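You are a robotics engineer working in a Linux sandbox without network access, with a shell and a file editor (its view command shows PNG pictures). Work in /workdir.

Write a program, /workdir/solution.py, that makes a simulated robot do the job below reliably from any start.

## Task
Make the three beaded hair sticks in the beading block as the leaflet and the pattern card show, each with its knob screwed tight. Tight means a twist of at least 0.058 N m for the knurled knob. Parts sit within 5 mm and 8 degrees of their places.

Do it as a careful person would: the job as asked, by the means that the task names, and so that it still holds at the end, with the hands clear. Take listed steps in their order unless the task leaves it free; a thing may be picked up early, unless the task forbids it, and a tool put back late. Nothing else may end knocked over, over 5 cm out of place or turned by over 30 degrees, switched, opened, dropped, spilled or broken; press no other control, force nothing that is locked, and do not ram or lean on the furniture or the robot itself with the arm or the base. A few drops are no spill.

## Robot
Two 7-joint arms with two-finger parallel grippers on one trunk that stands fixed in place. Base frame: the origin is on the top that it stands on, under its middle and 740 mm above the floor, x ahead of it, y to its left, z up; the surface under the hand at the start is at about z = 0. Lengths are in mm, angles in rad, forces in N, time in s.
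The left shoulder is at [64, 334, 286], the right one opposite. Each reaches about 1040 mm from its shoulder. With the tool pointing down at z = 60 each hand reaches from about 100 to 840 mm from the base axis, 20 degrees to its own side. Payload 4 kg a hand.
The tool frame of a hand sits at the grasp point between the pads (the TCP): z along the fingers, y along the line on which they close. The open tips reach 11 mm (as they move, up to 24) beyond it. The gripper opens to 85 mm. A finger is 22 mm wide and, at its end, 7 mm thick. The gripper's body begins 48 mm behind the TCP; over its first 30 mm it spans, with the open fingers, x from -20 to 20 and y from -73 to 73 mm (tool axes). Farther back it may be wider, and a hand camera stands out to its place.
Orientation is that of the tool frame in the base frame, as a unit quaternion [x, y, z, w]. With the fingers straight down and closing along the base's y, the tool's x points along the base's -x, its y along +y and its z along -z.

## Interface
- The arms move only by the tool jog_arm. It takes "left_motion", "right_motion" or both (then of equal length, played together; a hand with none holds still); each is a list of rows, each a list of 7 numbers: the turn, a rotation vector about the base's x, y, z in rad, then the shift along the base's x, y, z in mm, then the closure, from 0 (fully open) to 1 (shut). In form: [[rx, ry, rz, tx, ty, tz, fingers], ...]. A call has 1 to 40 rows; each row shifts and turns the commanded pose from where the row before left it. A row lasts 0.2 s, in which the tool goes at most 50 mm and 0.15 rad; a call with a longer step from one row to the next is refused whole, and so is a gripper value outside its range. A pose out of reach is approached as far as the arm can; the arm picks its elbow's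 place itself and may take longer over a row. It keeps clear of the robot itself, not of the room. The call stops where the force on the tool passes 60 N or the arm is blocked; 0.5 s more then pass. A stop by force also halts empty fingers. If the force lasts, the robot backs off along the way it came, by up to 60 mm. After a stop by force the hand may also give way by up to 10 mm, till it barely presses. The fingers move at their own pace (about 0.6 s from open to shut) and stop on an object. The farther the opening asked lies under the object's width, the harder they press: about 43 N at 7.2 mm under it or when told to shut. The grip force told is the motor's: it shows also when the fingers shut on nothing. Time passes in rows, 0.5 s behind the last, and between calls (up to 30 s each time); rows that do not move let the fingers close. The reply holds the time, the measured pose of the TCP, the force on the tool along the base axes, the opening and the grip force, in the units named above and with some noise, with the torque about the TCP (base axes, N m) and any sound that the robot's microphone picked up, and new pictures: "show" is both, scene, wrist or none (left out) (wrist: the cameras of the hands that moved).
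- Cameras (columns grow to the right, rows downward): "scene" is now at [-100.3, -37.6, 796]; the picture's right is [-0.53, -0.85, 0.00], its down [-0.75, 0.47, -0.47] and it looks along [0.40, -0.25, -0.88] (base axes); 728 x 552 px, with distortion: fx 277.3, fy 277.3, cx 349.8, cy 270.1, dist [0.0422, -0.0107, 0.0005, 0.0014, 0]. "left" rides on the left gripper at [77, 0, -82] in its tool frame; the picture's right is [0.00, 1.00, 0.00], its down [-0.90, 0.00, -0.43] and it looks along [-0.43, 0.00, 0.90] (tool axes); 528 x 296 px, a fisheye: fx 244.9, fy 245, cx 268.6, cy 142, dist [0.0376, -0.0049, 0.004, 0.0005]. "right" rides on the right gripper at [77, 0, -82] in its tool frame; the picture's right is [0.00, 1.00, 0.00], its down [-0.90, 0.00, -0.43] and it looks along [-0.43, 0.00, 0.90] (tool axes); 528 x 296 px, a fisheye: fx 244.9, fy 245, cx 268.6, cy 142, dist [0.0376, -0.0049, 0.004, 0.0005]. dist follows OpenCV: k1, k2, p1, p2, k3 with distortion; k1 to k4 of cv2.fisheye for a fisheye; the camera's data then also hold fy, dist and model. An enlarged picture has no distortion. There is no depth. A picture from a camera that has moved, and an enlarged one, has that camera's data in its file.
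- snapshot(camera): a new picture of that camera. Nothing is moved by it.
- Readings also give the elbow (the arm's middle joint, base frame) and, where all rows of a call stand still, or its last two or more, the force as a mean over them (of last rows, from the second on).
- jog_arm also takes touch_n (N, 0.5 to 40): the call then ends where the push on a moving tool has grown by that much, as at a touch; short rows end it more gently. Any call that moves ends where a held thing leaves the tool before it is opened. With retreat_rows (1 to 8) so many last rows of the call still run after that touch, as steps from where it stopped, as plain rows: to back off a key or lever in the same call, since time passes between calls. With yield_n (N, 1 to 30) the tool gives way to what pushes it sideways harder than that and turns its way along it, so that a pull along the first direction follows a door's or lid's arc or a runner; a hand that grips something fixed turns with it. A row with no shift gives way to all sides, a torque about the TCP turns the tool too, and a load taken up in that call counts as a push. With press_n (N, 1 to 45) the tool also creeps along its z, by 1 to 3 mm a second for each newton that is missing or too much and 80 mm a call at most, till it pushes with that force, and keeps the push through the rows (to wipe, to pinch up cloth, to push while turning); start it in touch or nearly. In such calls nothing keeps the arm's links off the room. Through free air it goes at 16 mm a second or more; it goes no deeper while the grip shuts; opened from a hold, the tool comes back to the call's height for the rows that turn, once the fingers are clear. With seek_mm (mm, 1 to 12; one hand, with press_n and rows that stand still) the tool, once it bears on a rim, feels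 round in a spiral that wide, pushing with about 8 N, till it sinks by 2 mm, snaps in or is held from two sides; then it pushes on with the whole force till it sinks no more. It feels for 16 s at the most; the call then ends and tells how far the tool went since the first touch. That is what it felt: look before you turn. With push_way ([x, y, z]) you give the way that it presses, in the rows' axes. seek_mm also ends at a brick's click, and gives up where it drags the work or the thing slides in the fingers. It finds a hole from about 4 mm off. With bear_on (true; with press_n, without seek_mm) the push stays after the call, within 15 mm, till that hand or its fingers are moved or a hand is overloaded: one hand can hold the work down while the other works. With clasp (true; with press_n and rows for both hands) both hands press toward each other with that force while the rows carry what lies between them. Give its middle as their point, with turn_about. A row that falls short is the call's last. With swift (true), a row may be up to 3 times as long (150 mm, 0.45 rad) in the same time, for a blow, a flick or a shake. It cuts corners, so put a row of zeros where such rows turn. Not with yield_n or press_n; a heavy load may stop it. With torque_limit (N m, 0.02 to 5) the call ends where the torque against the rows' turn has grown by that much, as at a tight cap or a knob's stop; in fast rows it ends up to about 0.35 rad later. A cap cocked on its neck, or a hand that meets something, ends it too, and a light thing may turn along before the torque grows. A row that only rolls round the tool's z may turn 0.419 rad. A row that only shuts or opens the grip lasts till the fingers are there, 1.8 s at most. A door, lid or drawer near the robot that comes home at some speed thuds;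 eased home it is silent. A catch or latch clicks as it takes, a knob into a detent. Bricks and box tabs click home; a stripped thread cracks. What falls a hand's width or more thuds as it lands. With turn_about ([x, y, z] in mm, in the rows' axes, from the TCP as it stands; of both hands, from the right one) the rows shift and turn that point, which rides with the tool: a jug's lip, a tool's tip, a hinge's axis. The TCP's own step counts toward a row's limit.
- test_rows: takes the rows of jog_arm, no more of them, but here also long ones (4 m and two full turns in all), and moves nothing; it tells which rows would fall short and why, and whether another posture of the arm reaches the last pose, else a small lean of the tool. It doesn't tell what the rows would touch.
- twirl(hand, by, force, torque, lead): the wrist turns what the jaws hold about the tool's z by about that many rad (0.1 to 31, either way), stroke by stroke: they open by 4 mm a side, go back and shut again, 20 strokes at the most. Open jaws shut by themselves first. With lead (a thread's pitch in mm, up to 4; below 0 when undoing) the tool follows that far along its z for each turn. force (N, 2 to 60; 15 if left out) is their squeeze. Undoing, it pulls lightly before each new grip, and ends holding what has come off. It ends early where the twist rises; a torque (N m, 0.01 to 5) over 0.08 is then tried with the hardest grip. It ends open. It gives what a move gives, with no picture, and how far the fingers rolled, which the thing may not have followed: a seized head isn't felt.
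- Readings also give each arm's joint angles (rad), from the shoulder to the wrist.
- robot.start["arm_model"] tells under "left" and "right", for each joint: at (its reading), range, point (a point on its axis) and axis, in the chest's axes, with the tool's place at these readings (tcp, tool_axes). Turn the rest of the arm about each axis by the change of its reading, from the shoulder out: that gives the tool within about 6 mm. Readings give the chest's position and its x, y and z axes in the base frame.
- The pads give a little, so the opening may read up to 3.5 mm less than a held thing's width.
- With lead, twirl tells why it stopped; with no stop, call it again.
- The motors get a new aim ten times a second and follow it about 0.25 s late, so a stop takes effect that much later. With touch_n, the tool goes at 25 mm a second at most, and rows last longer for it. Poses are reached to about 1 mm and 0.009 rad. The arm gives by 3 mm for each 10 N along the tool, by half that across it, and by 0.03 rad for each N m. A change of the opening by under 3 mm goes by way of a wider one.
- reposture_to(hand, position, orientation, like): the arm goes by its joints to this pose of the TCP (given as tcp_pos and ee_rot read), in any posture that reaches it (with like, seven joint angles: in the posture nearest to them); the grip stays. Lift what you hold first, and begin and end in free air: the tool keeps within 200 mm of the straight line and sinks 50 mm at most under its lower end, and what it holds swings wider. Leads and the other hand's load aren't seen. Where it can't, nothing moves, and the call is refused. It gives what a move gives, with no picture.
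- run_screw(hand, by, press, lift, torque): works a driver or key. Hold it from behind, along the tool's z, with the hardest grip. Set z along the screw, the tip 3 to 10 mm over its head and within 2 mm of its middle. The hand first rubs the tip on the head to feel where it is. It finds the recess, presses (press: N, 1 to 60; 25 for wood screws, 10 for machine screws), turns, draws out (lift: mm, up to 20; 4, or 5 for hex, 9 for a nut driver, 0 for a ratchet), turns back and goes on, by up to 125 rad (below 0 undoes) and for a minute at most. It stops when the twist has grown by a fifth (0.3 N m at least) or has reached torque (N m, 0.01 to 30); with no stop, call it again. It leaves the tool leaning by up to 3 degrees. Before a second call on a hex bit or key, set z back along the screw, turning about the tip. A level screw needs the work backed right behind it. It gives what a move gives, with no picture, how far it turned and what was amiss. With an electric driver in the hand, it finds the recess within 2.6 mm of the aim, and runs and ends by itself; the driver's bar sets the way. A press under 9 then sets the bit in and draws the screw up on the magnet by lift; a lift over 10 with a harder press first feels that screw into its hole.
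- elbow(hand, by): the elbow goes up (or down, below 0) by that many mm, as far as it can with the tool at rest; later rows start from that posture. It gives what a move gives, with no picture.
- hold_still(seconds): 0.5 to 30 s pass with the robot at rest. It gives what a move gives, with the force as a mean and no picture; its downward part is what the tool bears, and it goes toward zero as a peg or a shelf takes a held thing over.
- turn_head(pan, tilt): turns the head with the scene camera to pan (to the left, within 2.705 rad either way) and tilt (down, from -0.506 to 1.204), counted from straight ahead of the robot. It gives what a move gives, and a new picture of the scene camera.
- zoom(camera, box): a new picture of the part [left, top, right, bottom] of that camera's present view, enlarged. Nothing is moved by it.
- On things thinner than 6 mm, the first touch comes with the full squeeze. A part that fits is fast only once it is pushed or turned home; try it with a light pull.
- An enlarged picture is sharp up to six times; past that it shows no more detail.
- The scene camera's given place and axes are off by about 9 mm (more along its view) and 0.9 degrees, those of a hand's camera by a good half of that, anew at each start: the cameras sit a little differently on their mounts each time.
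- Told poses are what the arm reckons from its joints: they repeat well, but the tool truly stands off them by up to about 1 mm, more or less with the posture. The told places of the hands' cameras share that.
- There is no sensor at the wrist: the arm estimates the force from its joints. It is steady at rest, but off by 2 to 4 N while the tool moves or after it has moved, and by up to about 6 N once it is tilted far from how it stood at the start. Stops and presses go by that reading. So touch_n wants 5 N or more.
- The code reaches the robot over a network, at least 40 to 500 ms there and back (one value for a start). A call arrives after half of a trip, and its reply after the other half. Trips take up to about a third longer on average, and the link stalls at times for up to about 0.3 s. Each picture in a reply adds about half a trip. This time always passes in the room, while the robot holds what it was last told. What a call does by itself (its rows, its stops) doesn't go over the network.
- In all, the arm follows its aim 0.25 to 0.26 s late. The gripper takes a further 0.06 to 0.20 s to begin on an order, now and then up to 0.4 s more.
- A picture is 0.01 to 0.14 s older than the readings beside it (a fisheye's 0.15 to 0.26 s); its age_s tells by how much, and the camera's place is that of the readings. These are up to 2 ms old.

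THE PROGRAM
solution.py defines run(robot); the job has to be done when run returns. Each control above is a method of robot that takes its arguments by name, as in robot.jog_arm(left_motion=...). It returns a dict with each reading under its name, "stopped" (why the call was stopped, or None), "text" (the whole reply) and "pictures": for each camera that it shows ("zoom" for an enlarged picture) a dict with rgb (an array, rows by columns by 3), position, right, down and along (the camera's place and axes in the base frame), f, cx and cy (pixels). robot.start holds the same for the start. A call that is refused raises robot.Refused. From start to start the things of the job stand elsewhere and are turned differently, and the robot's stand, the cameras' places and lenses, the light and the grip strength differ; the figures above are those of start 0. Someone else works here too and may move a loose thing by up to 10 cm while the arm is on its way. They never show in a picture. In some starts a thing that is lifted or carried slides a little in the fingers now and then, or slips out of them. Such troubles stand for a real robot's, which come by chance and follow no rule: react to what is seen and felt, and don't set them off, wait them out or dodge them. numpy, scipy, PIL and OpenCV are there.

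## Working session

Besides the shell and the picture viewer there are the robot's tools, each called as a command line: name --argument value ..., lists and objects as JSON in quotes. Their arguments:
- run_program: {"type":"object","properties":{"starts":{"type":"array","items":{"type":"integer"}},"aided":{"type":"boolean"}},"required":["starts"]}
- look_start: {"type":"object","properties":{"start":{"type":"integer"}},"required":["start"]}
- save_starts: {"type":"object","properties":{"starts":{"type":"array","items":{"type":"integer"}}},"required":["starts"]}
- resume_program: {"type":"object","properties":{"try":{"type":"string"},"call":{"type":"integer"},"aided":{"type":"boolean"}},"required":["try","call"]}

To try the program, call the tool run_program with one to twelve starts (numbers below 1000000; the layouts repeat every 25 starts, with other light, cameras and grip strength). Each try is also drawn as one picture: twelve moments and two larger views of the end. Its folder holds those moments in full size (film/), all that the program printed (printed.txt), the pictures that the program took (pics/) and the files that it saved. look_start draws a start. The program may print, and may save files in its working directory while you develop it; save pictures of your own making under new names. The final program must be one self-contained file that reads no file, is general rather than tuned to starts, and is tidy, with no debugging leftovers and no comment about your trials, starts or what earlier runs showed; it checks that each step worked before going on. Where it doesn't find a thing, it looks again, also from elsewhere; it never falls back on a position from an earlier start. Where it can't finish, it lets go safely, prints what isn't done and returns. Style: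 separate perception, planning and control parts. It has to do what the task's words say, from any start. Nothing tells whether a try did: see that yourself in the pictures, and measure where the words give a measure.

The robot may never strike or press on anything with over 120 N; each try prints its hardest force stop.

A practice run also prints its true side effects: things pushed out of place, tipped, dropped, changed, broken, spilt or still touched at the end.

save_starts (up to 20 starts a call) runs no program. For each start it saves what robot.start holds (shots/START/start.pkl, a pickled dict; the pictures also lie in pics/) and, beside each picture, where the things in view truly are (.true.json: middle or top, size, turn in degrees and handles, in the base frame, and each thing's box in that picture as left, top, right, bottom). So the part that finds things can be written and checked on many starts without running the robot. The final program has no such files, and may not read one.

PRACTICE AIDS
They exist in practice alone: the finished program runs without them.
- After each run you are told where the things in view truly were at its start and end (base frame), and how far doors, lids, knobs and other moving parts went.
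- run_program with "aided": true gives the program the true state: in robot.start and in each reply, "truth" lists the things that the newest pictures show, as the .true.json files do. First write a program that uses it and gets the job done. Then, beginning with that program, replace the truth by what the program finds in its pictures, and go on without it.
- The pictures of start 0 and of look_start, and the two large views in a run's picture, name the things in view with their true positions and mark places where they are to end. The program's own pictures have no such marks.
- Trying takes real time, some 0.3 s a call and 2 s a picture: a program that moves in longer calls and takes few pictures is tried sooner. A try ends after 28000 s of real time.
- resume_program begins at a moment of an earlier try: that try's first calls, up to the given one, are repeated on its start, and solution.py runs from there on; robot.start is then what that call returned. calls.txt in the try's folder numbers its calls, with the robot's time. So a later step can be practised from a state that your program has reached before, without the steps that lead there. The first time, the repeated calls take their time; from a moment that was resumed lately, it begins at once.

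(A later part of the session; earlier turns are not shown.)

```bash
cd /workdir; ls; wc -l dev/src/*.py
```

```text
dev
pics
runs
shots
solution.py
start0
   222 dev/src/00_head.py
   229 dev/src/10_view.py
   257 dev/src/11_bench.py
   256 dev/src/12_parts.py
    86 dev/src/13_model.py
   256 dev/src/20_planning.py
   200 dev/src/21_moves.py
   243 dev/src/30_control.py
   126 dev/src/40_survey.py
   229 dev/src/41_job.py
   194 dev/src/42_build.py
    57 dev/src/43_run.py
  2355 total
```

```bash
cd /workdir; cat dev/src/00_head.py dev/src/13_model.py dev/src/20_planning.py
```

```text
"""Make three beaded hair sticks in the beading block.

The left hand stands the sticks in the block and holds each one while its knob is screwed
on; the right hand threads the beads and turns the knobs.  Lengths are in mm, angles in
rad and places in the robot's base frame.  A pose is a 4 x 4 matrix.
"""
import functools
import heapq
import itertools
import math
from dataclasses import dataclass, field

import cv2
import numpy as np
from scipy.optimize import least_squares, minimize
from scipy.spatial.transform import Rotation


class Trouble(Exception):
    """A step did not work."""


# ======================================================================================
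# Geometry
# ======================================================================================

UP = np.array([0.0, 0.0, 1.0])
deg = math.radians
norm = np.linalg.norm
inverse = np.linalg.inv


def unit(vectors):
    return vectors / np.maximum(norm(vectors, axis=-1, keepdims=True), 1e-9)


def wrap(angle, period=2 * math.pi):
    return (angle + period / 2) % period - period / 2


def heading(angle):
    return np.array([math.cos(angle), math.sin(angle), 0.0])


def azimuth(vector):
    return math.atan2(vector[1], vector[0])


def at_height(point, z):
    return np.array([point[0], point[1], z])


def apart(a, b):
    """Distance of two points as seen from above."""
    return math.hypot(a[0] - b[0], a[1] - b[1])


def frame(place, x=(1.0, 0.0, 0.0), z=UP):
    """The pose at `place` with the given z axis, and its x axis nearest to `x`."""
    z = unit(np.asarray(z, float))
    y = unit(np.cross(z, x))
    result = np.eye(4)
    result[:3] = np.column_stack([np.cross(y, z), y, z, place])
    return result


def moved(pose, shift=(0.0, 0.0, 0.0), turn=(0.0, 0.0, 0.0)):
    """`pose`, shifted and turned about its own origin; both are given in the outer axes."""
    result = pose.copy()
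    result[:3, :3] = Rotation.from_rotvec(turn).as_matrix() @ pose[:3, :3]
    result[:3, 3] += shift
    return result


def step_between(start, end):
    """The shift and the turn that take one pose to another."""
    turn = Rotation.from_matrix(end[:3, :3] @ start[:3, :3].T).as_rotvec()
    return end[:3, 3] - start[:3, 3], turn


def carry(pose, points):
    """Points of a pose's own frame in the outer frame."""
    return np.asarray(points, float) @ pose[:3, :3].T + pose[:3, 3]


def tool_pose(place, facing, lean=0.0):
    """Fingers down, camera towards the azimuth `facing`; `lean` swings the fingers that way."""
    side = heading(facing)
    return frame(place, side * math.cos(lean) + UP * math.sin(lean),
                 side * math.sin(lean) - UP * math.cos(lean))


def between(start, end, shift_step, turn_step):
    """Even steps on the straight way from one pose to another, without the first."""
    shift, turn = step_between(start, end)
    count = max(1, math.ceil(norm(shift) / shift_step), math.ceil(norm(turn) / turn_step))
    return [moved(start, shift * k / count, turn * k / count) for k in range(1, count + 1)]


def backed(pose, distance):
    """A tool pose drawn back along its fingers."""
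    return moved(pose, -distance * pose[:3, 2])


def tilt_of(pose):
    return math.acos(min(1.0, max(-1.0, pose[2, 2])))


class Box:
    """A box about a pose, grown all round by `pad`.  With thin sides it is a rod."""

    def __init__(self, pose, half, pad=0.0):
        self.pose, self.half, self.pad = pose, np.asarray(half, float), pad
        extent = np.abs(pose[:3, :3]) @ self.half + pad
        self.low, self.high = pose[:3, 3] - extent, pose[:3, 3] + extent

    @classmethod
    def spanning(cls, pose, low, high, pad=0.0):
        low, high = np.asarray(low, float), np.asarray(high, float)
        return cls(pose @ frame((low + high) / 2), np.abs(high - low) / 2, pad)

    @classmethod
    def rod(cls, start, end, radius):
        axis = np.subtract(end, start)
        across = np.eye(3)[np.argmin(np.abs(axis))]
        return cls(frame(np.add(start, end) / 2, across, axis), (0, 0, norm(axis) / 2), radius)

    def distance(self, points):
        out = np.abs((points - self.pose[:3, 3]) @ self.pose[:3, :3]) - self.half
        return norm(np.maximum(out, 0), axis=-1) + np.minimum(out.max(axis=-1), 0) - self.pad

    def balls(self, spacing):
        """Rows of x, y, z and radius that fill the box."""
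        ticks = [np.linspace(-h, h, math.ceil(2 * h / spacing) + 1) for h in self.half]
        centres = carry(self.pose, list(itertools.product(*ticks)))
        return np.column_stack([centres, np.full(len(centres), self.pad)])


# ======================================================================================
# The kit
# ======================================================================================

class Shape:
    """A turned or faceted body about its z axis, kept as short pieces of its edges.

    `profile` lists (radius, height) from the bottom up.  Each piece has a middle, a span
    and the normals of the two faces that meet in it; a smooth piece shows only where it
    is on the outline.
    """
    ROUND = 24

    def __init__(self, profile, sides=ROUND, bore=0.0):
        self.sides, self.height = sides, profile[-1][1] - profile[0][1]
        self.radius = max(radius for radius, _ in profile)
        self.is_round = sides == self.ROUND
        self.width = 2 * self.radius * (1 if self.is_round else math.cos(math.pi / sides))
        self.pitch = 2 * math.pi / sides
        self.has_top = not bore
        rings = [self._ring(radius, z, sides) for radius, z in profile]
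        bands = [unit(np.cross(np.roll(low, -1, 0) - low, high - low))
                 for low, high in zip(rings, rings[1:])]
        faces = [np.tile(-UP, (sides, 1)), *bands, np.tile(UP, (sides, 1))]
        edges = [(ring, np.roll(ring, -1, 0), below, above, False)
                 for ring, below, above in zip(rings, faces, faces[1:])]
        edges += [(low, high, np.roll(band, 1, 0), band, self.is_round)
                  for low, high, band in zip(rings, rings[1:], bands)]
        for way in (-1, 1) if bore else ():
            rim = self._ring(bore / 2, way * self.height / 2, self.ROUND)
            face = np.tile(way * UP, (self.ROUND, 1))
            edges.append((rim, np.roll(rim, -1, 0), face, face, False))
        pieces = []
        for start, end, one, other, smooth in edges:
            count = math.ceil(norm(end[0] - start[0]) / 2)
            span = (end - start) / count
            smooth = smooth | (np.sum(one * other, axis=1) > 0.9) & (one is not other)
            pieces += [(start + (k + 0.5) * span, span, one, other, smooth) for k in range(count)]
        self.middles, self.spans, self.one, self.other, self.smooth = (
            np.concatenate(column) for column in zip(*pieces))

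    @staticmethod
    def _ring(radius, z, sides):
        angles = (np.arange(sides) + 0.5) * 2 * math.pi / sides
        return np.column_stack([radius * np.cos(angles), radius * np.sin(angles), np.full(sides, z)])

    def edges(self, pose, eye):
        """Middles, spans and weights of the pieces that show from `eye`."""
        sight = (eye - pose[:3, 3]) @ pose[:3, :3] - self.middles
        one, other = (np.einsum("ij,ij->i", sight, normals) > 0 for normals in (self.one, self.other))
        outline = one != other
        shown = outline | (one & ~self.smooth)
        return (carry(pose, self.middles[shown]), self.spans[shown] @ pose[:3, :3].T,
                np.where(outline[shown], 1.0, 0.8))


def chamfered(radius, height, chamfer):
    half = height / 2
    return [(radius - chamfer, -half), (radius, chamfer - half),
            (radius, half - chamfer), (radius - chamfer, half)]


CUBE = Shape([(9.9, -7), (9.9, 7)], sides=4, bore=5.4)
HEXAGON = Shape([(9, -6), (9, 6)], sides=6, bore=5.4)
BARREL = Shape(chamfered(7.5, 14, 2), bore=5.4)
DISC = Shape(chamfered(9.55, 9, 1.2), bore=5.0)
KNOB = Shape([(7, -7.5), (7, -1.5), (6.7, 2), (6, 4.2), (4.8, 6), (3.1, 7.5)])
KIT = {"red": DISC, "white": DISC, "pink": BARREL, "purple": BARREL, "blue": CUBE,
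       "teal": CUBE, "green": HEXAGON, "yellow": HEXAGON, "brass": KNOB}
BEADS_PER_STICK = 4

# A stick, measured along its axis from the middle of its collar.
POINT, COLLAR, TIP = -106.0, 6.0, 62.0
PIN_END = [(1.95, TIP - 1), (1.05, TIP)]
STICK = Shape([(1.2, POINT - 0.5), (3.7, POINT + 15.5), (3.7, -4.5), (5.9, -4.5), (5.9, COLLAR),
               (1.95, COLLAR), *PIN_END])
THREAD_PITCH, THREAD_RUN = 0.7, 4.2
TIGHT = 0.058

BLOCK_SIZE = np.array([220.0, 44.0, 50.0])
HOLE_SPACING, HOLE_WIDTH, HOLE_DEPTH = 75.0, 8.0, 45.0
HOLES = np.array([(k * HOLE_SPACING, 0, BLOCK_SIZE[2]) for k in (-1, 0, 1)])
MAT_SIZE, MAT_HEIGHT, PEG_SPACING = np.array([250.0, 150.0]), 8.0, 50.0
BOARD_WIDTHS, BOARD_LENGTH = (420, 260), 312


# ---- What is known of the bench ------------------------------------------------------

@dataclass(eq=False)
class Stack:
    """A hole of the block, and what has been built in it."""
    hole: np.ndarray
    wanted: tuple = ()
    standing: bool = False
    beads: int = 0
    capped: bool = False
    tight: bool = False

    @property
    def tip(self):
        return at_height(self.hole, tip_height(self.hole))

    @property
    def bare(self):
        """The length of pin above the beads."""
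        return TIP - COLLAR - sum(KIT[colour].height for colour in self.wanted[:self.beads])

    @property
    def seat(self):
        """The height at which the next part comes to rest."""
        return self.tip[2] - self.bare

    def solids(self):
        """The stick is loose in its hole, so these leave room for its lean."""
        collar = self.tip - (TIP - COLLAR) * UP
        top = self.tip + (6 if self.capped else -6) * UP
        return [Box.rod(self.hole, collar, 8), Box.rod(collar, top, 15)] if self.standing else []

    def undone(self):
        """What is still to do here, in words."""
        beads = [f"the {colour} bead is not on" for colour in self.wanted[self.beads:]]
        return ["it is not in the block"] * (not self.standing) + beads + ["its knob is not tight"] * (not self.tight)


@dataclass
class Bench:
    block: np.ndarray
    stacks: list = field(default_factory=list)
    boards: list = field(default_factory=list)
    mat: Mat = None
    parts: list = field(default_factory=list)
    sticks: list = field(default_factory=list)
    cradle: list = field(default_factory=list)

    SPAN = (-450, 680), (-320, 300)

    def area(self, step):
        return grid(self.block, *self.SPAN, step)

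    def pose(self, x, y, z, facing, lean=0):
        """A tool pose in the block's frame, with its angles in degrees."""
        return self.block @ tool_pose((x, y, z), deg(facing), deg(lean))

    def table(self):
        return Box.spanning(self.block, (-1500, -1500, -100), (1500, 1500, 0))

    def tall_things(self, but=None):
        """What can hide a part.  Until both boards are found, all behind the block may be one."""
        half = BLOCK_SIZE * (0.5, 0.5, 0)
        solids = [Box.spanning(self.block, -half, half + BLOCK_SIZE[2] * UP, pad=0.5),
                  Box.spanning(self.block, (-half[0] - 22, -11, 0), (half[0] + 22, 11, 5), pad=2)]
        solids += [board.box() for board in self.boards]
        if len(self.boards) < 2:
            solids.append(Box.spanning(self.block, (-450, 130, 0), (700, 450, 280)))
        solids += [solid for stack in self.stacks if stack is not but for solid in stack.solids()]
        solids += [stick.box() for stick in self.sticks if stick is not but]
        return solids + ([] if but in self.sticks and self.in_cradle(but) else self.cradle)

    def in_cradle(self, stick):
        return any(box.distance(carry(stick.pose, (0, 0, POINT / 2))) < 0 for box in self.cradle)

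    def obstacles(self, but=None):
        """All that a hand keeps clear of, other than the table and the mat."""
        pegs = [Box.rod(peg - 2 * UP, peg + 2 * UP, 2.5) for peg in (self.mat.pegs if self.mat else ())]
        parts = [part.box() for part in self.parts if part is not but and part.is_sure]
        return self.tall_things(but) + pegs + parts

    def note(self, parts):
        """Add the parts that are not known yet."""
        self.parts += [part for part in parts if all(apart(part.place, known.place) > 14 for known in self.parts)]


# ======================================================================================
# Planning
# ======================================================================================

class Arm:
    """The kinematics of an arm whose joints roll and bend in turn."""
    SWIVELS = np.arange(-1.2, 1.21, 0.2)[:, None]

    def __init__(self, start, side):
        model = start["arm_model"][side]
        points = start["chest position"] + np.array([*model["point"], model["tcp"]]) @ start["chest axes"]
        self.shoulder = at_height(points[0], points[1, 2])
        self.lengths = norm(np.diff(points[1::2], axis=0), axis=1)
        roll = np.sign(model["axis"][0][2])
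        self.signs = np.array([roll, 1, -roll, 1, -roll, 1, -roll])
        self.range = np.array(model["range"])

    def place(self, joints):
        """The elbows, wrists and tool poses for rows of joint angles."""
        angles = np.atleast_2d(joints) * self.signs
        upper = Rotation.from_euler("ZY", angles[:, :2])
        fore = upper * Rotation.from_euler("ZY", angles[:, 2:4])
        tool = fore * Rotation.from_euler("ZYZ", angles[:, 4:] + (0, 0, math.pi))
        elbows = self.shoulder + upper.apply(self.lengths[0] * UP)
        wrists = elbows + fore.apply(self.lengths[1] * UP)
        poses = np.tile(np.eye(4), (len(angles), 1, 1))
        poses[:, :3, :3], poses[:, :3, 3] = tool.as_matrix(), wrists + tool.apply(self.lengths[2] * UP)
        return elbows, wrists, poses

    def postures(self, poses):
        """Joint angles along a row of poses, for each swivel of the elbow and both ways of the wrist."""
        upper, fore, hand = self.lengths
        poses = np.repeat(poses, len(self.SWIVELS), axis=0)
        swivels = np.resize(self.SWIVELS, (len(poses), 1))
        reach = poses[:, :3, 3] - hand * poses[:, :3, 2] - self.shoulder
        span, ahead = norm(reach, axis=1, keepdims=True), unit(reach)
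        side = unit(np.cross(UP, ahead))
        along = np.minimum((upper ** 2 + span ** 2 - fore ** 2) / (2 * span), upper)
        out = np.cos(swivels) * np.cross(ahead, side) + np.sin(swivels) * side
        elbows = along * ahead + np.sqrt(upper ** 2 - along ** 2) * out
        way = np.where(np.sum(elbows[:, :2] * ahead[:, :2], axis=1) < 0, -1, 1)
        first = np.column_stack([np.arctan2(way * elbows[:, 1], way * elbows[:, 0]),
                                 way * np.arccos(unit(elbows)[:, 2])])
        turned = Rotation.from_euler("ZY", first)
        x, y, z = turned.inv().apply(reach - elbows).T
        second = np.column_stack([np.arctan2(y, x), np.arctan2(np.hypot(x, y), z)])
        rest = (turned * Rotation.from_euler("ZY", second)).inv().as_matrix() @ poses[:, :3, :3]
        third = np.column_stack([np.arctan2(rest[:, 1, 2], rest[:, 0, 2]), np.arccos(np.clip(rest[:, 2, 2], -1, 1)),
                                 np.arctan2(-rest[:, 2, 1], rest[:, 2, 0])])
        both = [np.hstack([first, second, wrist]) for wrist in (third, third * (1, -1, 1) + (math.pi, 0, math.pi))]
        rows = wrap(np.stack(both, 1) * self.signs).reshape(-1, len(self.SWIVELS), 2, 7)
        for before, row in zip(rows, rows[1:]):
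            swapped = np.abs(wrap(row[:, 0, 4] - before[:, 0, 4])) > math.pi / 2
            row[swapped] = row[swapped, ::-1]
        return rows.reshape(len(rows), -1, 7).swapaxes(0, 1)

    def slack(self, joints):
        """How far each joint is from the nearer end of its range."""
        return np.minimum(joints - self.range[:, 0], self.range[:, 1] - joints)

    def column(self):
        return Box.rod(at_height(self.shoulder, 0), self.shoulder, 52)

    def links(self, joints):
        elbows, wrists, _ = self.place(joints)
        return [Box.rod(self.shoulder, elbows[0], 58), Box.rod(elbows[0], wrists[0], 50)]


HEAD_STAND = [Box.rod((0, 0, 0), (0, 0, 30), 52), Box.rod((0, 0, 0), (0, 0, 800), 28),
              Box.spanning(np.eye(4), (-110, -35, 55), (85, 35, 135), pad=6),
              Box.rod((-90, -35, 800), (20, 0, 800), 85)]
CAMERA_MOUNT = frame((77, 0, -82), (0, 1, 0), (-0.43, 0, 0.90))


def finger_reach(opening):
    """How far the fingertips stand beyond the TCP."""
    link = 57.15
    return 24.3 - link + math.sqrt(link ** 2 - (opening / 2 - 5.5) ** 2)


def hand_boxes(tool, opening):
    """The pads, then the fingers' links, the cameras and the body up to the wrist."""
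    inner, tip = opening / 2, finger_reach(opening)
    pads = [Box.spanning(tool, (-11, side * inner, low), (11, side * (inner + thick), high))
            for side in (-1, 1) for thick, low, high in ((8, tip - 14, tip), (14, tip - 38, tip - 14))]
    knuckle, joint = np.array([0, 56 + opening / 12, -63 - 0.28 * opening]), np.array([0, inner + 26, tip - 51])
    links = [Box(tool @ frame(side * (knuckle + joint) / 2, z=side * (joint - knuckle)),
                 (12, 4, norm(joint - knuckle) / 2), pad=3) for side in np.array([(1, -1, 1), (1, 1, 1)])]
    spans = [((-12, -inner - 31, tip - 60), (12, inner + 31, tip - 40)), ((-18, -42, -93), (18, 42, -40)),
             ((-12, -knuckle[1] - 4, -93), (12, knuckle[1] + 4, knuckle[2])),
             ((40, -18, -103), (95, 18, -64)), ((30, -44, -168), (76, 44, -122))]
    return (pads + links + [Box.spanning(tool, low, high, pad=3) for low, high in spans]
            + [Box.rod(*carry(tool, [(0, 0, -112), (0, 0, -310)]), 44)])


@functools.lru_cache(maxsize=None)
def hand_balls(opening):
    return np.vstack([box.balls(15 if box.pad else 7) for box in hand_boxes(np.eye(4), opening)])


AMPLE = 40.0


def least_gap(centres, radii, solids):
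    """The least gap between balls and solids, counted up to AMPLE."""
    centres, radii = centres.reshape(-1, 3), np.broadcast_to(radii, centres.shape[:-1]).ravel()
    reach = radii[:, None] + AMPLE
    low, high = (centres - reach).min(0), (centres + reach).max(0)
    return min([AMPLE] + [np.min(solid.distance(centres) - radii) for solid in solids
                          if (solid.high > low).all() and (solid.low < high).all()])


def cheapest_first(options, work_out):
    """The plans for the options, by their whole cost.  Each option comes with a cost of its own."""
    queue = [(cost, k, option, None) for k, (cost, option) in enumerate(options)]
    heapq.heapify(queue)
    while queue:
        cost, k, option, plan = heapq.heappop(queue)
        if plan is not None:
            yield plan
        elif (plan := work_out(*option)) is not None:
            plan.cost += cost
            heapq.heappush(queue, (plan.cost, k, option, plan))


def seconds(start, end):
    """About how long the joints take from one posture to another."""
    change = np.abs(end - start)
    return 3 * change.max(-1) + 0.3 * change.sum(-1)


@dataclass
class Plan:
    """Tool poses to pass on straight lines, and the arm's posture at each of them."""
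    way: list
    joints: np.ndarray
    opening: float
    cost: float
    held: np.ndarray = None


class Planner:
    """Finds postures and routes for one arm.  The fingers may come nearer to `floors` than to `solids`."""
    LEAST_GAP, FAIR_GAP, TRAVEL_GAP = 1.5, 8.0, 15.0

    def __init__(self, arm, joints, solids, floors):
        self.arm, self.joints, self.solids, self.floors = arm, joints, solids, floors

    def hand_gap(self, poses, opening, load=None, floors_only=False):
        poses, balls = np.reshape(poses, (-1, 4, 4)), hand_balls(round(opening))
        if load is not None:
            balls = np.vstack([balls, load.balls(10)])
        centres = balls[:, :3] @ poses[:, :3, :3].swapaxes(1, 2) + poses[:, None, :3, 3]
        gap = least_gap(centres, balls[:, 3], self.floors) + self.FAIR_GAP - self.LEAST_GAP
        return gap if floors_only else min(gap, least_gap(centres, balls[:, 3], self.solids))

    def arm_gap(self, joints):
        """The gap of the links to the solids, and of the hand to its own upper arm."""
        elbows, wrists, poses = self.arm.place(joints)
        shoulder, parts = self.arm.shoulder, np.linspace(0, 1, 9)[:, None, None]
        links = np.concatenate([shoulder + (0.4 + 0.6 * parts) * (elbows - shoulder),
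                                elbows + parts * (wrists - elbows)])
        radii = np.repeat([52, 44], 9)[:, None]
        balls = hand_balls(40)[::5]
        hand = balls[:, :3] @ poses[:, :3, :3].swapaxes(1, 2) + poses[:, None, :3, 3] - shoulder
        upper = unit(elbows - shoulder)[:, None]
        nearest = np.clip(np.sum(hand * upper, axis=2, keepdims=True), 0, self.arm.lengths[0]) * upper
        folded = np.min(norm(hand - nearest, axis=2) - balls[:, 3]) - 56
        return min(folded, least_gap(links, radii, self.solids + self.floors))

    def tightness(self, gap):
        return 0.15 * max(self.FAIR_GAP - gap, 0) ** 2 + 0.01 * (AMPLE - gap)

    def plan(self, way, opening, held=None):
        """The best postures for a way, or None if the hand or the arm cannot go it."""
        poses, marks = [way[0]], [0]
        for start, end in zip(way, way[1:]):
            poses += between(start, end, 25, 0.2)
            marks.append(len(poses) - 1)
        rows = self.arm.postures(np.array(poses))
        slack = self.arm.slack(rows).min(1)
        jumps = np.abs(np.diff(rows[:, :, 4:], axis=1)).max((1, 2), initial=0)
        usable = np.nonzero((slack.min(1) > 0.025) & (slack[:, 3] > 0.2 * (rows[:, :, 3].min(1) < 1))
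                            & (jumps < 0.6))[0]
        if not len(usable) or (gap := self.hand_gap(poses, opening)) < self.LEAST_GAP:
            return None
        costs = (0.25 * seconds(self.joints, rows[:, 0]) + 2.5 * np.repeat(self.arm.SWIVELS ** 2, 2)
                 + 10 * np.maximum(0.15 - slack, 0).sum(1) + 3 * jumps
                 + 5 * np.maximum(0.3 - np.abs(rows[:, :, 5]).min(1), 0)
                 + np.maximum(np.abs(rows[:, :, [4, 6]]).max(1) - (1.5, 2), 0) @ (4, 2))

        def with_arm(joints):
            arm_gap = self.arm_gap(joints)
            cost = self.tightness(gap) + self.tightness(arm_gap / 3)
            return Plan(way, joints[marks], opening, cost, held) if arm_gap > 6 else None

        return next(cheapest_first([(costs[k], (rows[k],)) for k in usable], with_arm), None)

    def is_straight_on(self, start, end, joints, opening, load):
        """Whether a pose with these joint angles is near enough to go there on a straight line."""
        change = np.abs(joints - self.joints)
        if change[:6].max() > 0.5 or change[6] > 1.1:
            return False
        needed = min(self.FAIR_GAP, self.hand_gap([start, end], opening, load) - 1)
        return self.hand_gap(between(start, end, 15, 0.12), opening, load) >= needed

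    def route(self, goal, opening, load):
        """Postures to pass, each reached from the last by turning all joints evenly."""
        def gap_at(joints):
            return min(self.hand_gap(self.arm.place(joints)[2], opening, load), self.arm_gap(joints))

        def is_clear(start, end):
            joints = np.linspace(start, end, math.ceil(np.abs(end - start).max() / 0.04) + 2)
            places = self.arm.place(joints)[2][:, :3, 3]
            if (Box.rod(places[0], places[-1] + 1e-6, 160).distance(places).max() > 0
                    or places[:, 2].min() < places[[0, -1], 2].min() - 35):
                return False
            ends = [gap_at(joints[k]) - 3 for k in (0, -1)]
            if min(ends) >= self.TRAVEL_GAP:
                return gap_at(joints) >= self.TRAVEL_GAP
            first, middle, last = np.array_split(joints, 3)
            return all(gap_at(part) >= min(self.TRAVEL_GAP, needed)
                       for part, needed in ((first, ends[0]), (middle, np.mean(ends) + 3), (last, ends[1]))
                       if len(part))

        if is_clear(self.joints, goal):
            return [goal]
        nodes = [self.joints, goal, *(joints for joints in self.waypoints(goal) if gap_at(joints) > 25)]
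        queue, done = [(0.0, 0.0, [0])], set()
        while queue:
            _, spent, path = heapq.heappop(queue)
            if path[-1] in done or (len(path) > 1 and not is_clear(nodes[path[-2]], nodes[path[-1]])):
                continue
            if path[-1] == 1:
                return [nodes[k] for k in path[1:]]
            done.add(path[-1])
            for k in set(range(len(nodes))) - done if len(path) < 5 else {1}:
                total = spent + 2 + seconds(nodes[path[-1]], nodes[k])
                heapq.heappush(queue, (total + (k != 1) * (2 + seconds(nodes[k], goal)), total, path + [k]))
        return None

    def waypoints(self, goal):
        """Postures above both ends of a route, and raised ones along it."""
        found = []
        for joints in (self.joints, goal):
            pose = self.arm.place(joints)[2][0]
            for higher in (*(moved(pose, rise * UP) for rise in (70, 150, 260)), backed(pose, 100)):
                postures = self.arm.postures(higher[None])[:, 0]
                found.append(postures[np.argmin(seconds(joints, postures))])
        chance = np.random.default_rng(0)
        for part in np.linspace(0, 1, 28):
            raised = chance.normal((0, -0.3, 0, -0.15, 0, 0, 0), (0.25, 0.2, 0.1, 0.25, 0.3, 0.3, 0.3))
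            found.append(self.joints + part * (goal - self.joints) + raised)
        return [joints for joints in found if self.arm.slack(joints).min() > 0.1]
```

```bash
cd /workdir; cat dev/src/21_moves.py dev/src/30_control.py
```

```text
# ---- The ways of the hands -----------------------------------------------------------

HOVER, NEAR = 170.0, 55.0
STICK_OPENING = 28.0
ALL_ROUND = np.radians(np.arange(0, 360, 15))


def approach(pose):
    return [backed(pose, HOVER), backed(pose, NEAR), pose]


def plans_to(planner, poses, opening):
    """Plans for any one of the poses."""
    return cheapest_first([(0.0, ([pose], opening)) for pose in poses], planner.plan)


def lean_cost(lean):
    return 0.0 if lean == 0 else 6 + 4 * abs(lean)


def look_plans(planner, place, opening):
    """Plans for a look down at a place, by choice from where the hand can go on to it."""
    def work_out(facing, lean):
        pose = tool_pose(place + 30 * UP, facing, lean)
        way = approach(pose)
        eye = (way[0] @ CAMERA_MOUNT)[:3, 3]
        if not in_plain_sight(eye, place, planner.solids):
            return None
        plan = planner.plan(way, opening)
        if plan is None and (plan := planner.plan(way[:1], opening)):
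            plan.cost += 12
        return plan

    return cheapest_first([(lean_cost(lean), (facing, lean)) for facing in ALL_ROUND[::2]
                           for lean in np.radians([0, 20, -20, 40, -35])], work_out)


def is_upright(pose):
    return tilt_of(pose) < 0.12


def standing_lean(shape, held):
    """The tool's lean at which a held part stands upright, or None if no fit lean does that."""
    for x, y, z in [held[:3, 2]] + [-held[:3, 2]] * (not shape.has_top):
        lean = math.atan2(x, -z)
        if abs(y) < 0.2 and deg(-36) < lean < deg(72):
            return lean
    return None


def grasp_plans(planner, fit):
    """Plans to take a part.  The best hold it straight; the next best let it be stood up."""
    shape, pose = fit.shape, fit.pose
    grip_point = carry(pose, (0, 0, -3 * shape.has_top))
    if is_upright(pose):
        flats = azimuth(pose[:3, 0]) + math.pi / 2 + shape.pitch * np.arange(shape.sides)
        sides = [(facing, shape.width) for facing in (ALL_ROUND if shape.is_round else flats)]
    else:
        across = shape.width if shape is CUBE else 2 * shape.radius
        widths = [across, shape.height, across, shape.height]
        sides = [(azimuth(pose[:3, 2]) + k * math.pi / 2, width) for k, width in enumerate(widths)
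                 if k % 2 == 0 or tilt_of(pose) > 1.4]

    def purpose_cost(facing, lean):
        final = standing_lean(shape, inverse(tool_pose(grip_point, facing, lean)) @ pose)
        if final is None:
            return 25 + lean_cost(lean)
        return lean_cost(lean) if is_upright(pose) else 2 * abs(lean) + 8 * max(-final, 0.3 * final)

    def work_out(facing, lean, width):
        tool = tool_pose(grip_point, facing, lean)

        def gripping(offset, depth):
            return tool @ frame((-offset, 0, depth - finger_reach(width)))

        grips = []
        for offset in (0, 3.5, -3.5, 7, -7) if lean == 0 else -np.sign(lean) * np.array([3.5, 6, 8]):
            depths = itertools.dropwhile(
                lambda depth: planner.hand_gap(gripping(offset, depth), width, floors_only=True) < planner.FAIR_GAP,
                np.arange(5, -0.1, -0.5))
            grips += [(0.25 * abs(offset) + 0.4 * (5 - depth) + 0.25 * (12 - play), gripping(offset, depth), width + play)
                      for depth in list(depths)[:5:4] for play in (12, 7)]
        grips = [(cost + planner.tightness(gap), cost, grip, opening) for cost, grip, opening in grips
                 if (gap := planner.hand_gap(grip, opening)) >= planner.LEAST_GAP]
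        for _, cost, grip, opening in sorted(grips, key=lambda entry: entry[0])[:2]:
            if plan := planner.plan(approach(grip), opening, inverse(grip) @ pose):
                plan.cost += cost
                return plan
        return None

    leans = np.radians([0, 12, -12, 25, -25, 36, -35, 48, 58, 68])
    return cheapest_first([(purpose_cost(facing, lean), (facing, lean, width))
                           for facing, width in sides for lean in leans], work_out)


def free_spots(bench, planner, taker, near):
    """Bare places on the table, each with a cost, that one arm reaches and from which `taker` lifts straight up."""
    spots = grid(bench.block, (-60, 420), (-190, 130), 10).reshape(-1, 3)
    gaps = np.min([solid.distance(spots + height * UP) - room for solid in planner.solids + planner.floors[1:]
                   for height, room in ((10, 0), (150, 30))], axis=0)
    own, other = (norm((spots - arm.shoulder)[:, :2], axis=1) for arm in (planner.arm, taker))
    costs = (0.3 * np.maximum(70 - gaps, 0) + 0.1 * np.abs(np.clip(other, 320, 580) - other)
             + 0.2 * np.maximum(own - 760, 0) + 0.005 * norm(spots - near, axis=1))
    chosen = []
    for k in np.argsort(costs):
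        if len(chosen) < 6 and gaps[k] > 22 and all(apart(spots[k], spot) > 40 for _, spot in chosen):
            chosen.append((costs[k], spots[k]))
    return chosen


def laying_plans(planner, spots, shape, held, lean, opening):
    """Plans to put a held part down at one of the spots, with the tool at the given lean."""
    def work_out(spot, facing):
        tool = tool_pose(spot, facing, lean)
        axis = abs((tool @ held)[2, 2])
        height = shape.height / 2 * axis + shape.width / 2 * math.sqrt(max(1 - axis ** 2, 0))
        tool = moved(tool, spot + (height + 0.5) * UP - carry(tool, held[:3, 3]))
        for rise in np.arange(0, 12, 0.5):
            raised = moved(tool, rise * UP)
            if planner.hand_gap(raised, shape.width, floors_only=True) >= planner.FAIR_GAP - 0.5:
                return planner.plan([moved(raised, up * UP) for up in (110, 15, 0)], opening, held)
        return None

    return cheapest_first([(cost, (spot, facing)) for cost, spot in spots for facing in ALL_ROUND[::2]], work_out)


CLEARANCE = 27.0


def over_pin(shape, held, facing, tip, rise):
    """The tool pose that has a held part upright, with its underside `rise` above a pin's tip."""
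    tool = tool_pose(tip, facing, standing_lean(shape, held))
    return moved(tool, tip + (rise + shape.height / 2) * UP - carry(tool, held[:3, 3]))


def threading_plans(planner, bench, stack, shape, held, opening):
    """Plans to bring a held part down a pin.  Faceted beads are turned as the leaflet shows them."""
    row = azimuth(bench.block[:3, 0])
    facings = ALL_ROUND if shape.is_round else row + (shape is CUBE) * math.pi / 4 + shape.pitch * np.arange(shape.sides)

    def work_out(facing, depth):
        plan = planner.plan([over_pin(shape, held, facing, stack.tip, rise)
                             for rise in (CLEARANCE + 35, CLEARANCE, -depth)], opening, held)
        if plan and shape is KNOB:
            plan.cost += 2 * abs(plan.joints[-1, 6] - 1.0)
        return plan

    depths = [THREAD_RUN + 3] if shape is KNOB else np.arange(stack.bare + 4, 12, -8)
    return cheapest_first([(3.0 * k, (facing, depth)) for facing in facings for k, depth in enumerate(depths)], work_out)


def stick_grasp_plans(planner, stick, standing_cost):
    """Plans to take a lying stick by its collar.  `standing_cost` tells how a grip suits what follows."""
    def work_out(roll, lean):
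        tool = moved(tool_pose(stick[:3, 3], azimuth(stick[:3, 2]), lean), turn=roll * stick[:3, 2])
        for depth in np.arange(8, -0.1, -1):
            grip = tool @ frame((5, 0, depth - finger_reach(2 * COLLAR)))
            if planner.hand_gap(grip, STICK_OPENING, floors_only=True) >= planner.FAIR_GAP + 0.5:
                plan = planner.plan(approach(grip), STICK_OPENING, inverse(grip) @ stick)
                if plan is None or standing_cost(lean) is None:
                    return None
                plan.cost += standing_cost(lean)
                return plan
        return None

    return cheapest_first([(3 * abs(roll) + 6 * abs(lean + deg(20)), (roll, lean))
                           for roll in np.radians([0, 12, -12, 22, -22, 32, -32])
                           for lean in np.radians([0, -10, -20, -30, 12])], work_out)


def over_hole(held, facing, hole, rise):
    """The tool pose that has a held stick upright, with its point `rise` above a hole."""
    fingers = np.cross(held[:3, 2], np.cross(UP, held[:3, 2]))
    return frame(hole + (rise - POINT) * UP, heading(facing)) @ inverse(frame(held[:3, 3], fingers, held[:3, 2]))


def standing_plans(planner, hole, held):
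    """Plans to put a held stick into a hole, to draw the open hand away and to raise it."""
    def work_out(facing):
        way = [over_hole(held, facing, hole, rise) for rise in (75, 18, -HOLE_DEPTH - 2)]
        return planner.plan(way + [moved(way[-1], rise * UP - 30 * heading(facing)) for rise in (10, 125)],
                            STICK_OPENING, held)

    return cheapest_first([(0.0, (facing,)) for facing in np.radians(np.arange(0, 360, 7.5))], work_out)


def holding_plans(planner, stack, behind):
    """Plans to hold a standing stick by its shaft, from about the azimuth `behind`.

    The hand lies so flat, with its camera below, that the other one can turn above it.
    """
    def work_out(facing, lean):
        grip = backed(tool_pose(stack.hole + 30 * UP, facing, lean), 8)
        near = backed(grip, 32)
        return planner.plan([moved(near, 45 * heading(facing) + 150 * UP), near, grip], STICK_OPENING)

    return cheapest_first([(abs(turn) + 4 * abs(lean + deg(48)), (behind + turn, lean))
                           for turn in np.radians(np.arange(-75, 76, 7.5)) for lean in np.radians([-45, -48, -52])], work_out)


# ======================================================================================
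# Control
# ======================================================================================

class Blocked(Trouble):
    """The robot will not go a planned way."""


class Hand:
    """One arm with its gripper and its camera."""
    WIDEST = 85.0

    def __init__(self, robot, side):
        self.robot, self.side = robot, side
        self.arm = Arm(robot.start, side)
        self.closure = 0.0
        self.load = None
        self._read(robot.start)
        self.aim = self.pose
        self.seat = np.eye(4)
        self.lens = robot.start["pictures"][side]

    def _read(self, reply):
        self.pose = np.eye(4)
        self.pose[:3, :3] = Rotation.from_quat(reply[f"{self.side}_ee_rot"]).as_matrix()
        self.pose[:3, 3] = reply[f"{self.side}_tcp_pos"]
        self.joints = np.array(reply[f"{self.side}_joint angles"])
        self.opening = reply[f"{self.side}_opening"]
        self.settled = False
        return reply["stopped"]

    def solids(self):
        """The arm as it stands, for the other one to keep clear of."""
        solids = [self.arm.column(), *self.arm.links(self.joints), *hand_boxes(self.pose, self.opening)]
        if self.load is not None:
            solids.append(Box(self.pose @ self.load.pose, self.load.half, self.load.pad))
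        return solids

    # ---- Moving ----

    def rows_to(self, goals, step, turn=0.14):
        poses = [self.aim]
        for goal in goals:
            poses += between(poses[-1], goal, step, turn)
        return [[*turn, *shift, self.closure] for shift, turn in map(step_between, poses, poses[1:])]

    def jog(self, rows, **options):
        """Play rows, and give the reason if they were stopped."""
        rows = np.array(rows, float)
        stopped = self._read(self.robot.jog_arm(**{f"{self.side}_motion": rows.tolist()}, **options))
        self.closure, passed = rows[-1, 6], [self.aim]
        for row in rows:
            passed.append(moved(passed[-1], row[3:6], row[:3]))
        self.aim = passed[-1]
        shift, turn = step_between(self.aim, self.pose)
        if stopped or norm(shift) > 2.5 or norm(turn) > 0.03:
            self.aim = self.pose
        return stopped

    def glide(self, *goals, step=45.0):
        """Straight through free air."""
        rows = self.rows_to(goals, step)
        for first in range(0, len(rows), 40):
            if stopped := self.jog(rows[first:first + 40]):
                raise Trouble(f"the {self.side} hand was stopped: {stopped}")
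        if norm(self.pose[:3, 3] - goals[-1][:3, 3]) > 5:
            raise Blocked(f"the {self.side} hand fell short")

    def line_up(self, goal):
        """Straight to a pose, and once more by what is still missing."""
        self.glide(goal, goal, goal, step=12)
        missing = goal[:3, 3] - self.pose[:3, 3]
        if norm(missing[:2]) > 0.45:
            self.glide(moved(self.aim, 0.7 * at_height(missing, 0)))

    def feel_to(self, goal, step, force):
        """Straight on until the tool touches something; give how much of the way is left."""
        start = self.aim
        way = goal[:3, 3] - start[:3, 3]
        stopped = self.jog(self.rows_to([goal], max(step, norm(way) / 39)), touch_n=force)
        left = (goal[:3, 3] - self.pose[:3, 3]) @ unit(way)
        if stopped and "row's line" in stopped:
            self.aim = moved(goal, -left * unit(way))
        self.check_load()
        return left

    def can_go(self, way):
        rows = np.array(self.rows_to(way, 1000, 3)).tolist()
        return "short" not in self.robot.test_rows(**{f"{self.side}_motion": rows})["text"]

    def swing(self, joints, goal=None, splits=3):
        """By the joints to a posture.  With a load the robot may refuse a long swing, and take it in halves."""
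        goal = self.arm.place(joints)[2][0] if goal is None else goal
        try:
            stopped = self._read(self.robot.reposture_to(
                hand=self.side, position=goal[:3, 3].tolist(), like=joints.tolist(),
                orientation=Rotation.from_matrix(goal[:3, :3]).as_quat().tolist()))
        except self.robot.Refused as refusal:
            if self.load is None or not splits:
                raise Blocked(f"the {self.side} arm finds no way: {refusal}") from refusal
            self.swing((self.joints + joints) / 2, splits=splits - 1)
            self.swing(joints, goal, splits - 1)
            return
        self.aim = self.pose if stopped else goal
        if stopped:
            raise Trouble(f"the {self.side} hand was stopped: {stopped}")

    # ---- Gripping ----

    def closure_for(self, opening):
        return 1 - min(opening, self.WIDEST) / self.WIDEST

    def open_to(self, opening):
        if abs(self.closure_for(opening) - self.closure) * self.WIDEST > 0.5:
            self.jog([[0, 0, 0, 0, 0, 0, self.closure_for(opening)]])
        self.load = None

    def grip(self, least, most):
        """Shut the fingers, and tell whether they stopped on something of that width."""
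        self.jog([[0, 0, 0, 0, 0, 0, 1]])
        return least - 3.5 < self.opening < most + 1.5

    def check_load(self):
        if self.load is not None and self.opening < 3:
            self.load = None
            raise Trouble(f"something slipped out of the {self.side} hand")

    def twirl(self, **arguments):
        """Turn what is between the fingers stroke by stroke, and give the reason if that ended early."""
        stopped = self._read(self.robot.twirl(hand=self.side, **arguments))
        self.aim, self.closure = self.pose, self.closure_for(self.opening)
        return stopped

    def wait(self):
        self._read(self.robot.hold_still(seconds=0.5))
        self.settled = True

    # ---- Looking ----

    def _picture(self, control, name, **arguments):
        if not self.settled:
            self.wait()
        return View(control(camera=self.side, **arguments)["pictures"][name], self.seat)

    def look(self):
        return self._picture(self.robot.snapshot, self.side)

    def enlarge(self, centre, side):
        size = np.array(self.lens["rgb"].shape[1::-1])
        side = int(np.clip(side, size[0] / 6, size[1]))
        corner = np.clip(np.subtract(centre, side / 2), 0, size - side).astype(int)
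        return self._picture(self.robot.zoom, "zoom", box=[*corner.tolist(), *(corner + side).tolist()])

    def close_up(self, points, margin):
        """An enlarged view of the points, with a margin in mm around them.

        Its place is reckoned from the tool's, so that what it shows is true relative to the fingers.
        """
        camera = Camera(self.lens, self.seat, self.pose @ CAMERA_MOUNT)
        points = np.atleast_2d(points)
        pixels, spare = camera.project(points), margin * np.array([[camera.scale(point)] for point in points])
        low, high = (pixels - spare).min(0), (pixels + spare).max(0)
        view = self.enlarge((low + high) / 2, max(high - low))
        view.told = moved(view.told, (self.pose - view.told @ inverse(CAMERA_MOUNT))[:3, 3])
        return view

    def scan(self):
        """The wide view, and its upper middle enlarged in two halves."""
        height, width = self.lens["rgb"].shape[:2]
        return [self.look(), *(self.enlarge((width * part, 0), 0.64 * height) for part in (0.34, 0.66))]


class Station:
    """The robot at its bench: it takes either hand along planned ways, clear of all that is known."""

    def __init__(self, robot):
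        self.robot = robot
        self.left, self.right = Hand(robot, "left"), Hand(robot, "right")
        self.bench = None
        self.shunned = []

    def planner(self, hand, but=None):
        """A planner for which all is in the way but one thing."""
        bench, other = self.bench, self.left if hand is self.right else self.right
        behind = carry(inverse(bench.block), self.left.arm.shoulder)[1] + 120
        walls = [Box.spanning(bench.block, (-1500, behind, 0), (1500, 1500, 2000)),
                 Box.spanning(bench.block, (bench.SPAN[0][1] + 10, -1500, 0), (1500, 1500, 2000))]
        solids = [*bench.obstacles(but), *HEAD_STAND, *walls, hand.arm.column(), *other.solids()]
        floors = [bench.table()]
        if bench.mat:
            is_beside = isinstance(but, Part) and bench.mat.inside(but.place) < -but.shape.radius - 1
            (solids if is_beside else floors).append(bench.mat.box)
        return Planner(hand.arm, hand.joints, solids, floors)

    def shun(self, plan):
        """Keep from trying the like of a plan that has just failed."""
        self.shunned.append(plan.way[-1])

    def is_shunned(self, plan):
        steps = (step_between(pose, plan.way[-1]) for pose in self.shunned)
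        return any(norm(shift) < 25 and norm(turn) < 0.3 for shift, turn in steps)

    def reach(self, hand, plans, stage=0, but=None):
        """Take a hand to that stage of the first plan which the robot accepts, and give the plan."""
        for plan in itertools.islice(itertools.filterfalse(self.is_shunned, plans), 8):
            try:
                self._enter(hand, plan, stage, but)
                return plan
            except Blocked:
                hand.check_load()
        raise Blocked(f"the {hand.side} hand has no way to where it is needed")

    def _enter(self, hand, plan, stage, but):
        opening = hand.opening if hand.load else max(hand.opening, plan.opening)
        first = stage
        if not self.planner(hand, but).is_straight_on(hand.aim, plan.way[stage], plan.joints[stage], opening, hand.load):
            route = self.planner(hand).route(plan.joints[0], hand.opening, hand.load)
            if route is None:
                raise Blocked("no route")
            for joints in route[:-1]:
                hand.swing(joints)
            hand.swing(route[-1], plan.way[0])
            first = 1
        if plan.way[first:] and not hand.can_go(plan.way[first:]):
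            raise Blocked("out of reach")
        if hand.load is None:
            hand.open_to(plan.opening)
        if first <= stage:
            hand.glide(*plan.way[first:stage + 1])
        hand.check_load()

    def go_to(self, hand, *stations, opening=Hand.WIDEST):
        """Take a hand to one of some stations, each given as for Bench.pose; tell whether it got there."""
        poses = [self.bench.pose(*station) for station in stations]
        if any(np.allclose(pose, hand.aim, atol=0.01) for pose in poses):
            return True
        try:
            self.reach(hand, plans_to(self.planner(hand), poses, opening))
        except Blocked:
            return False
        return True
```

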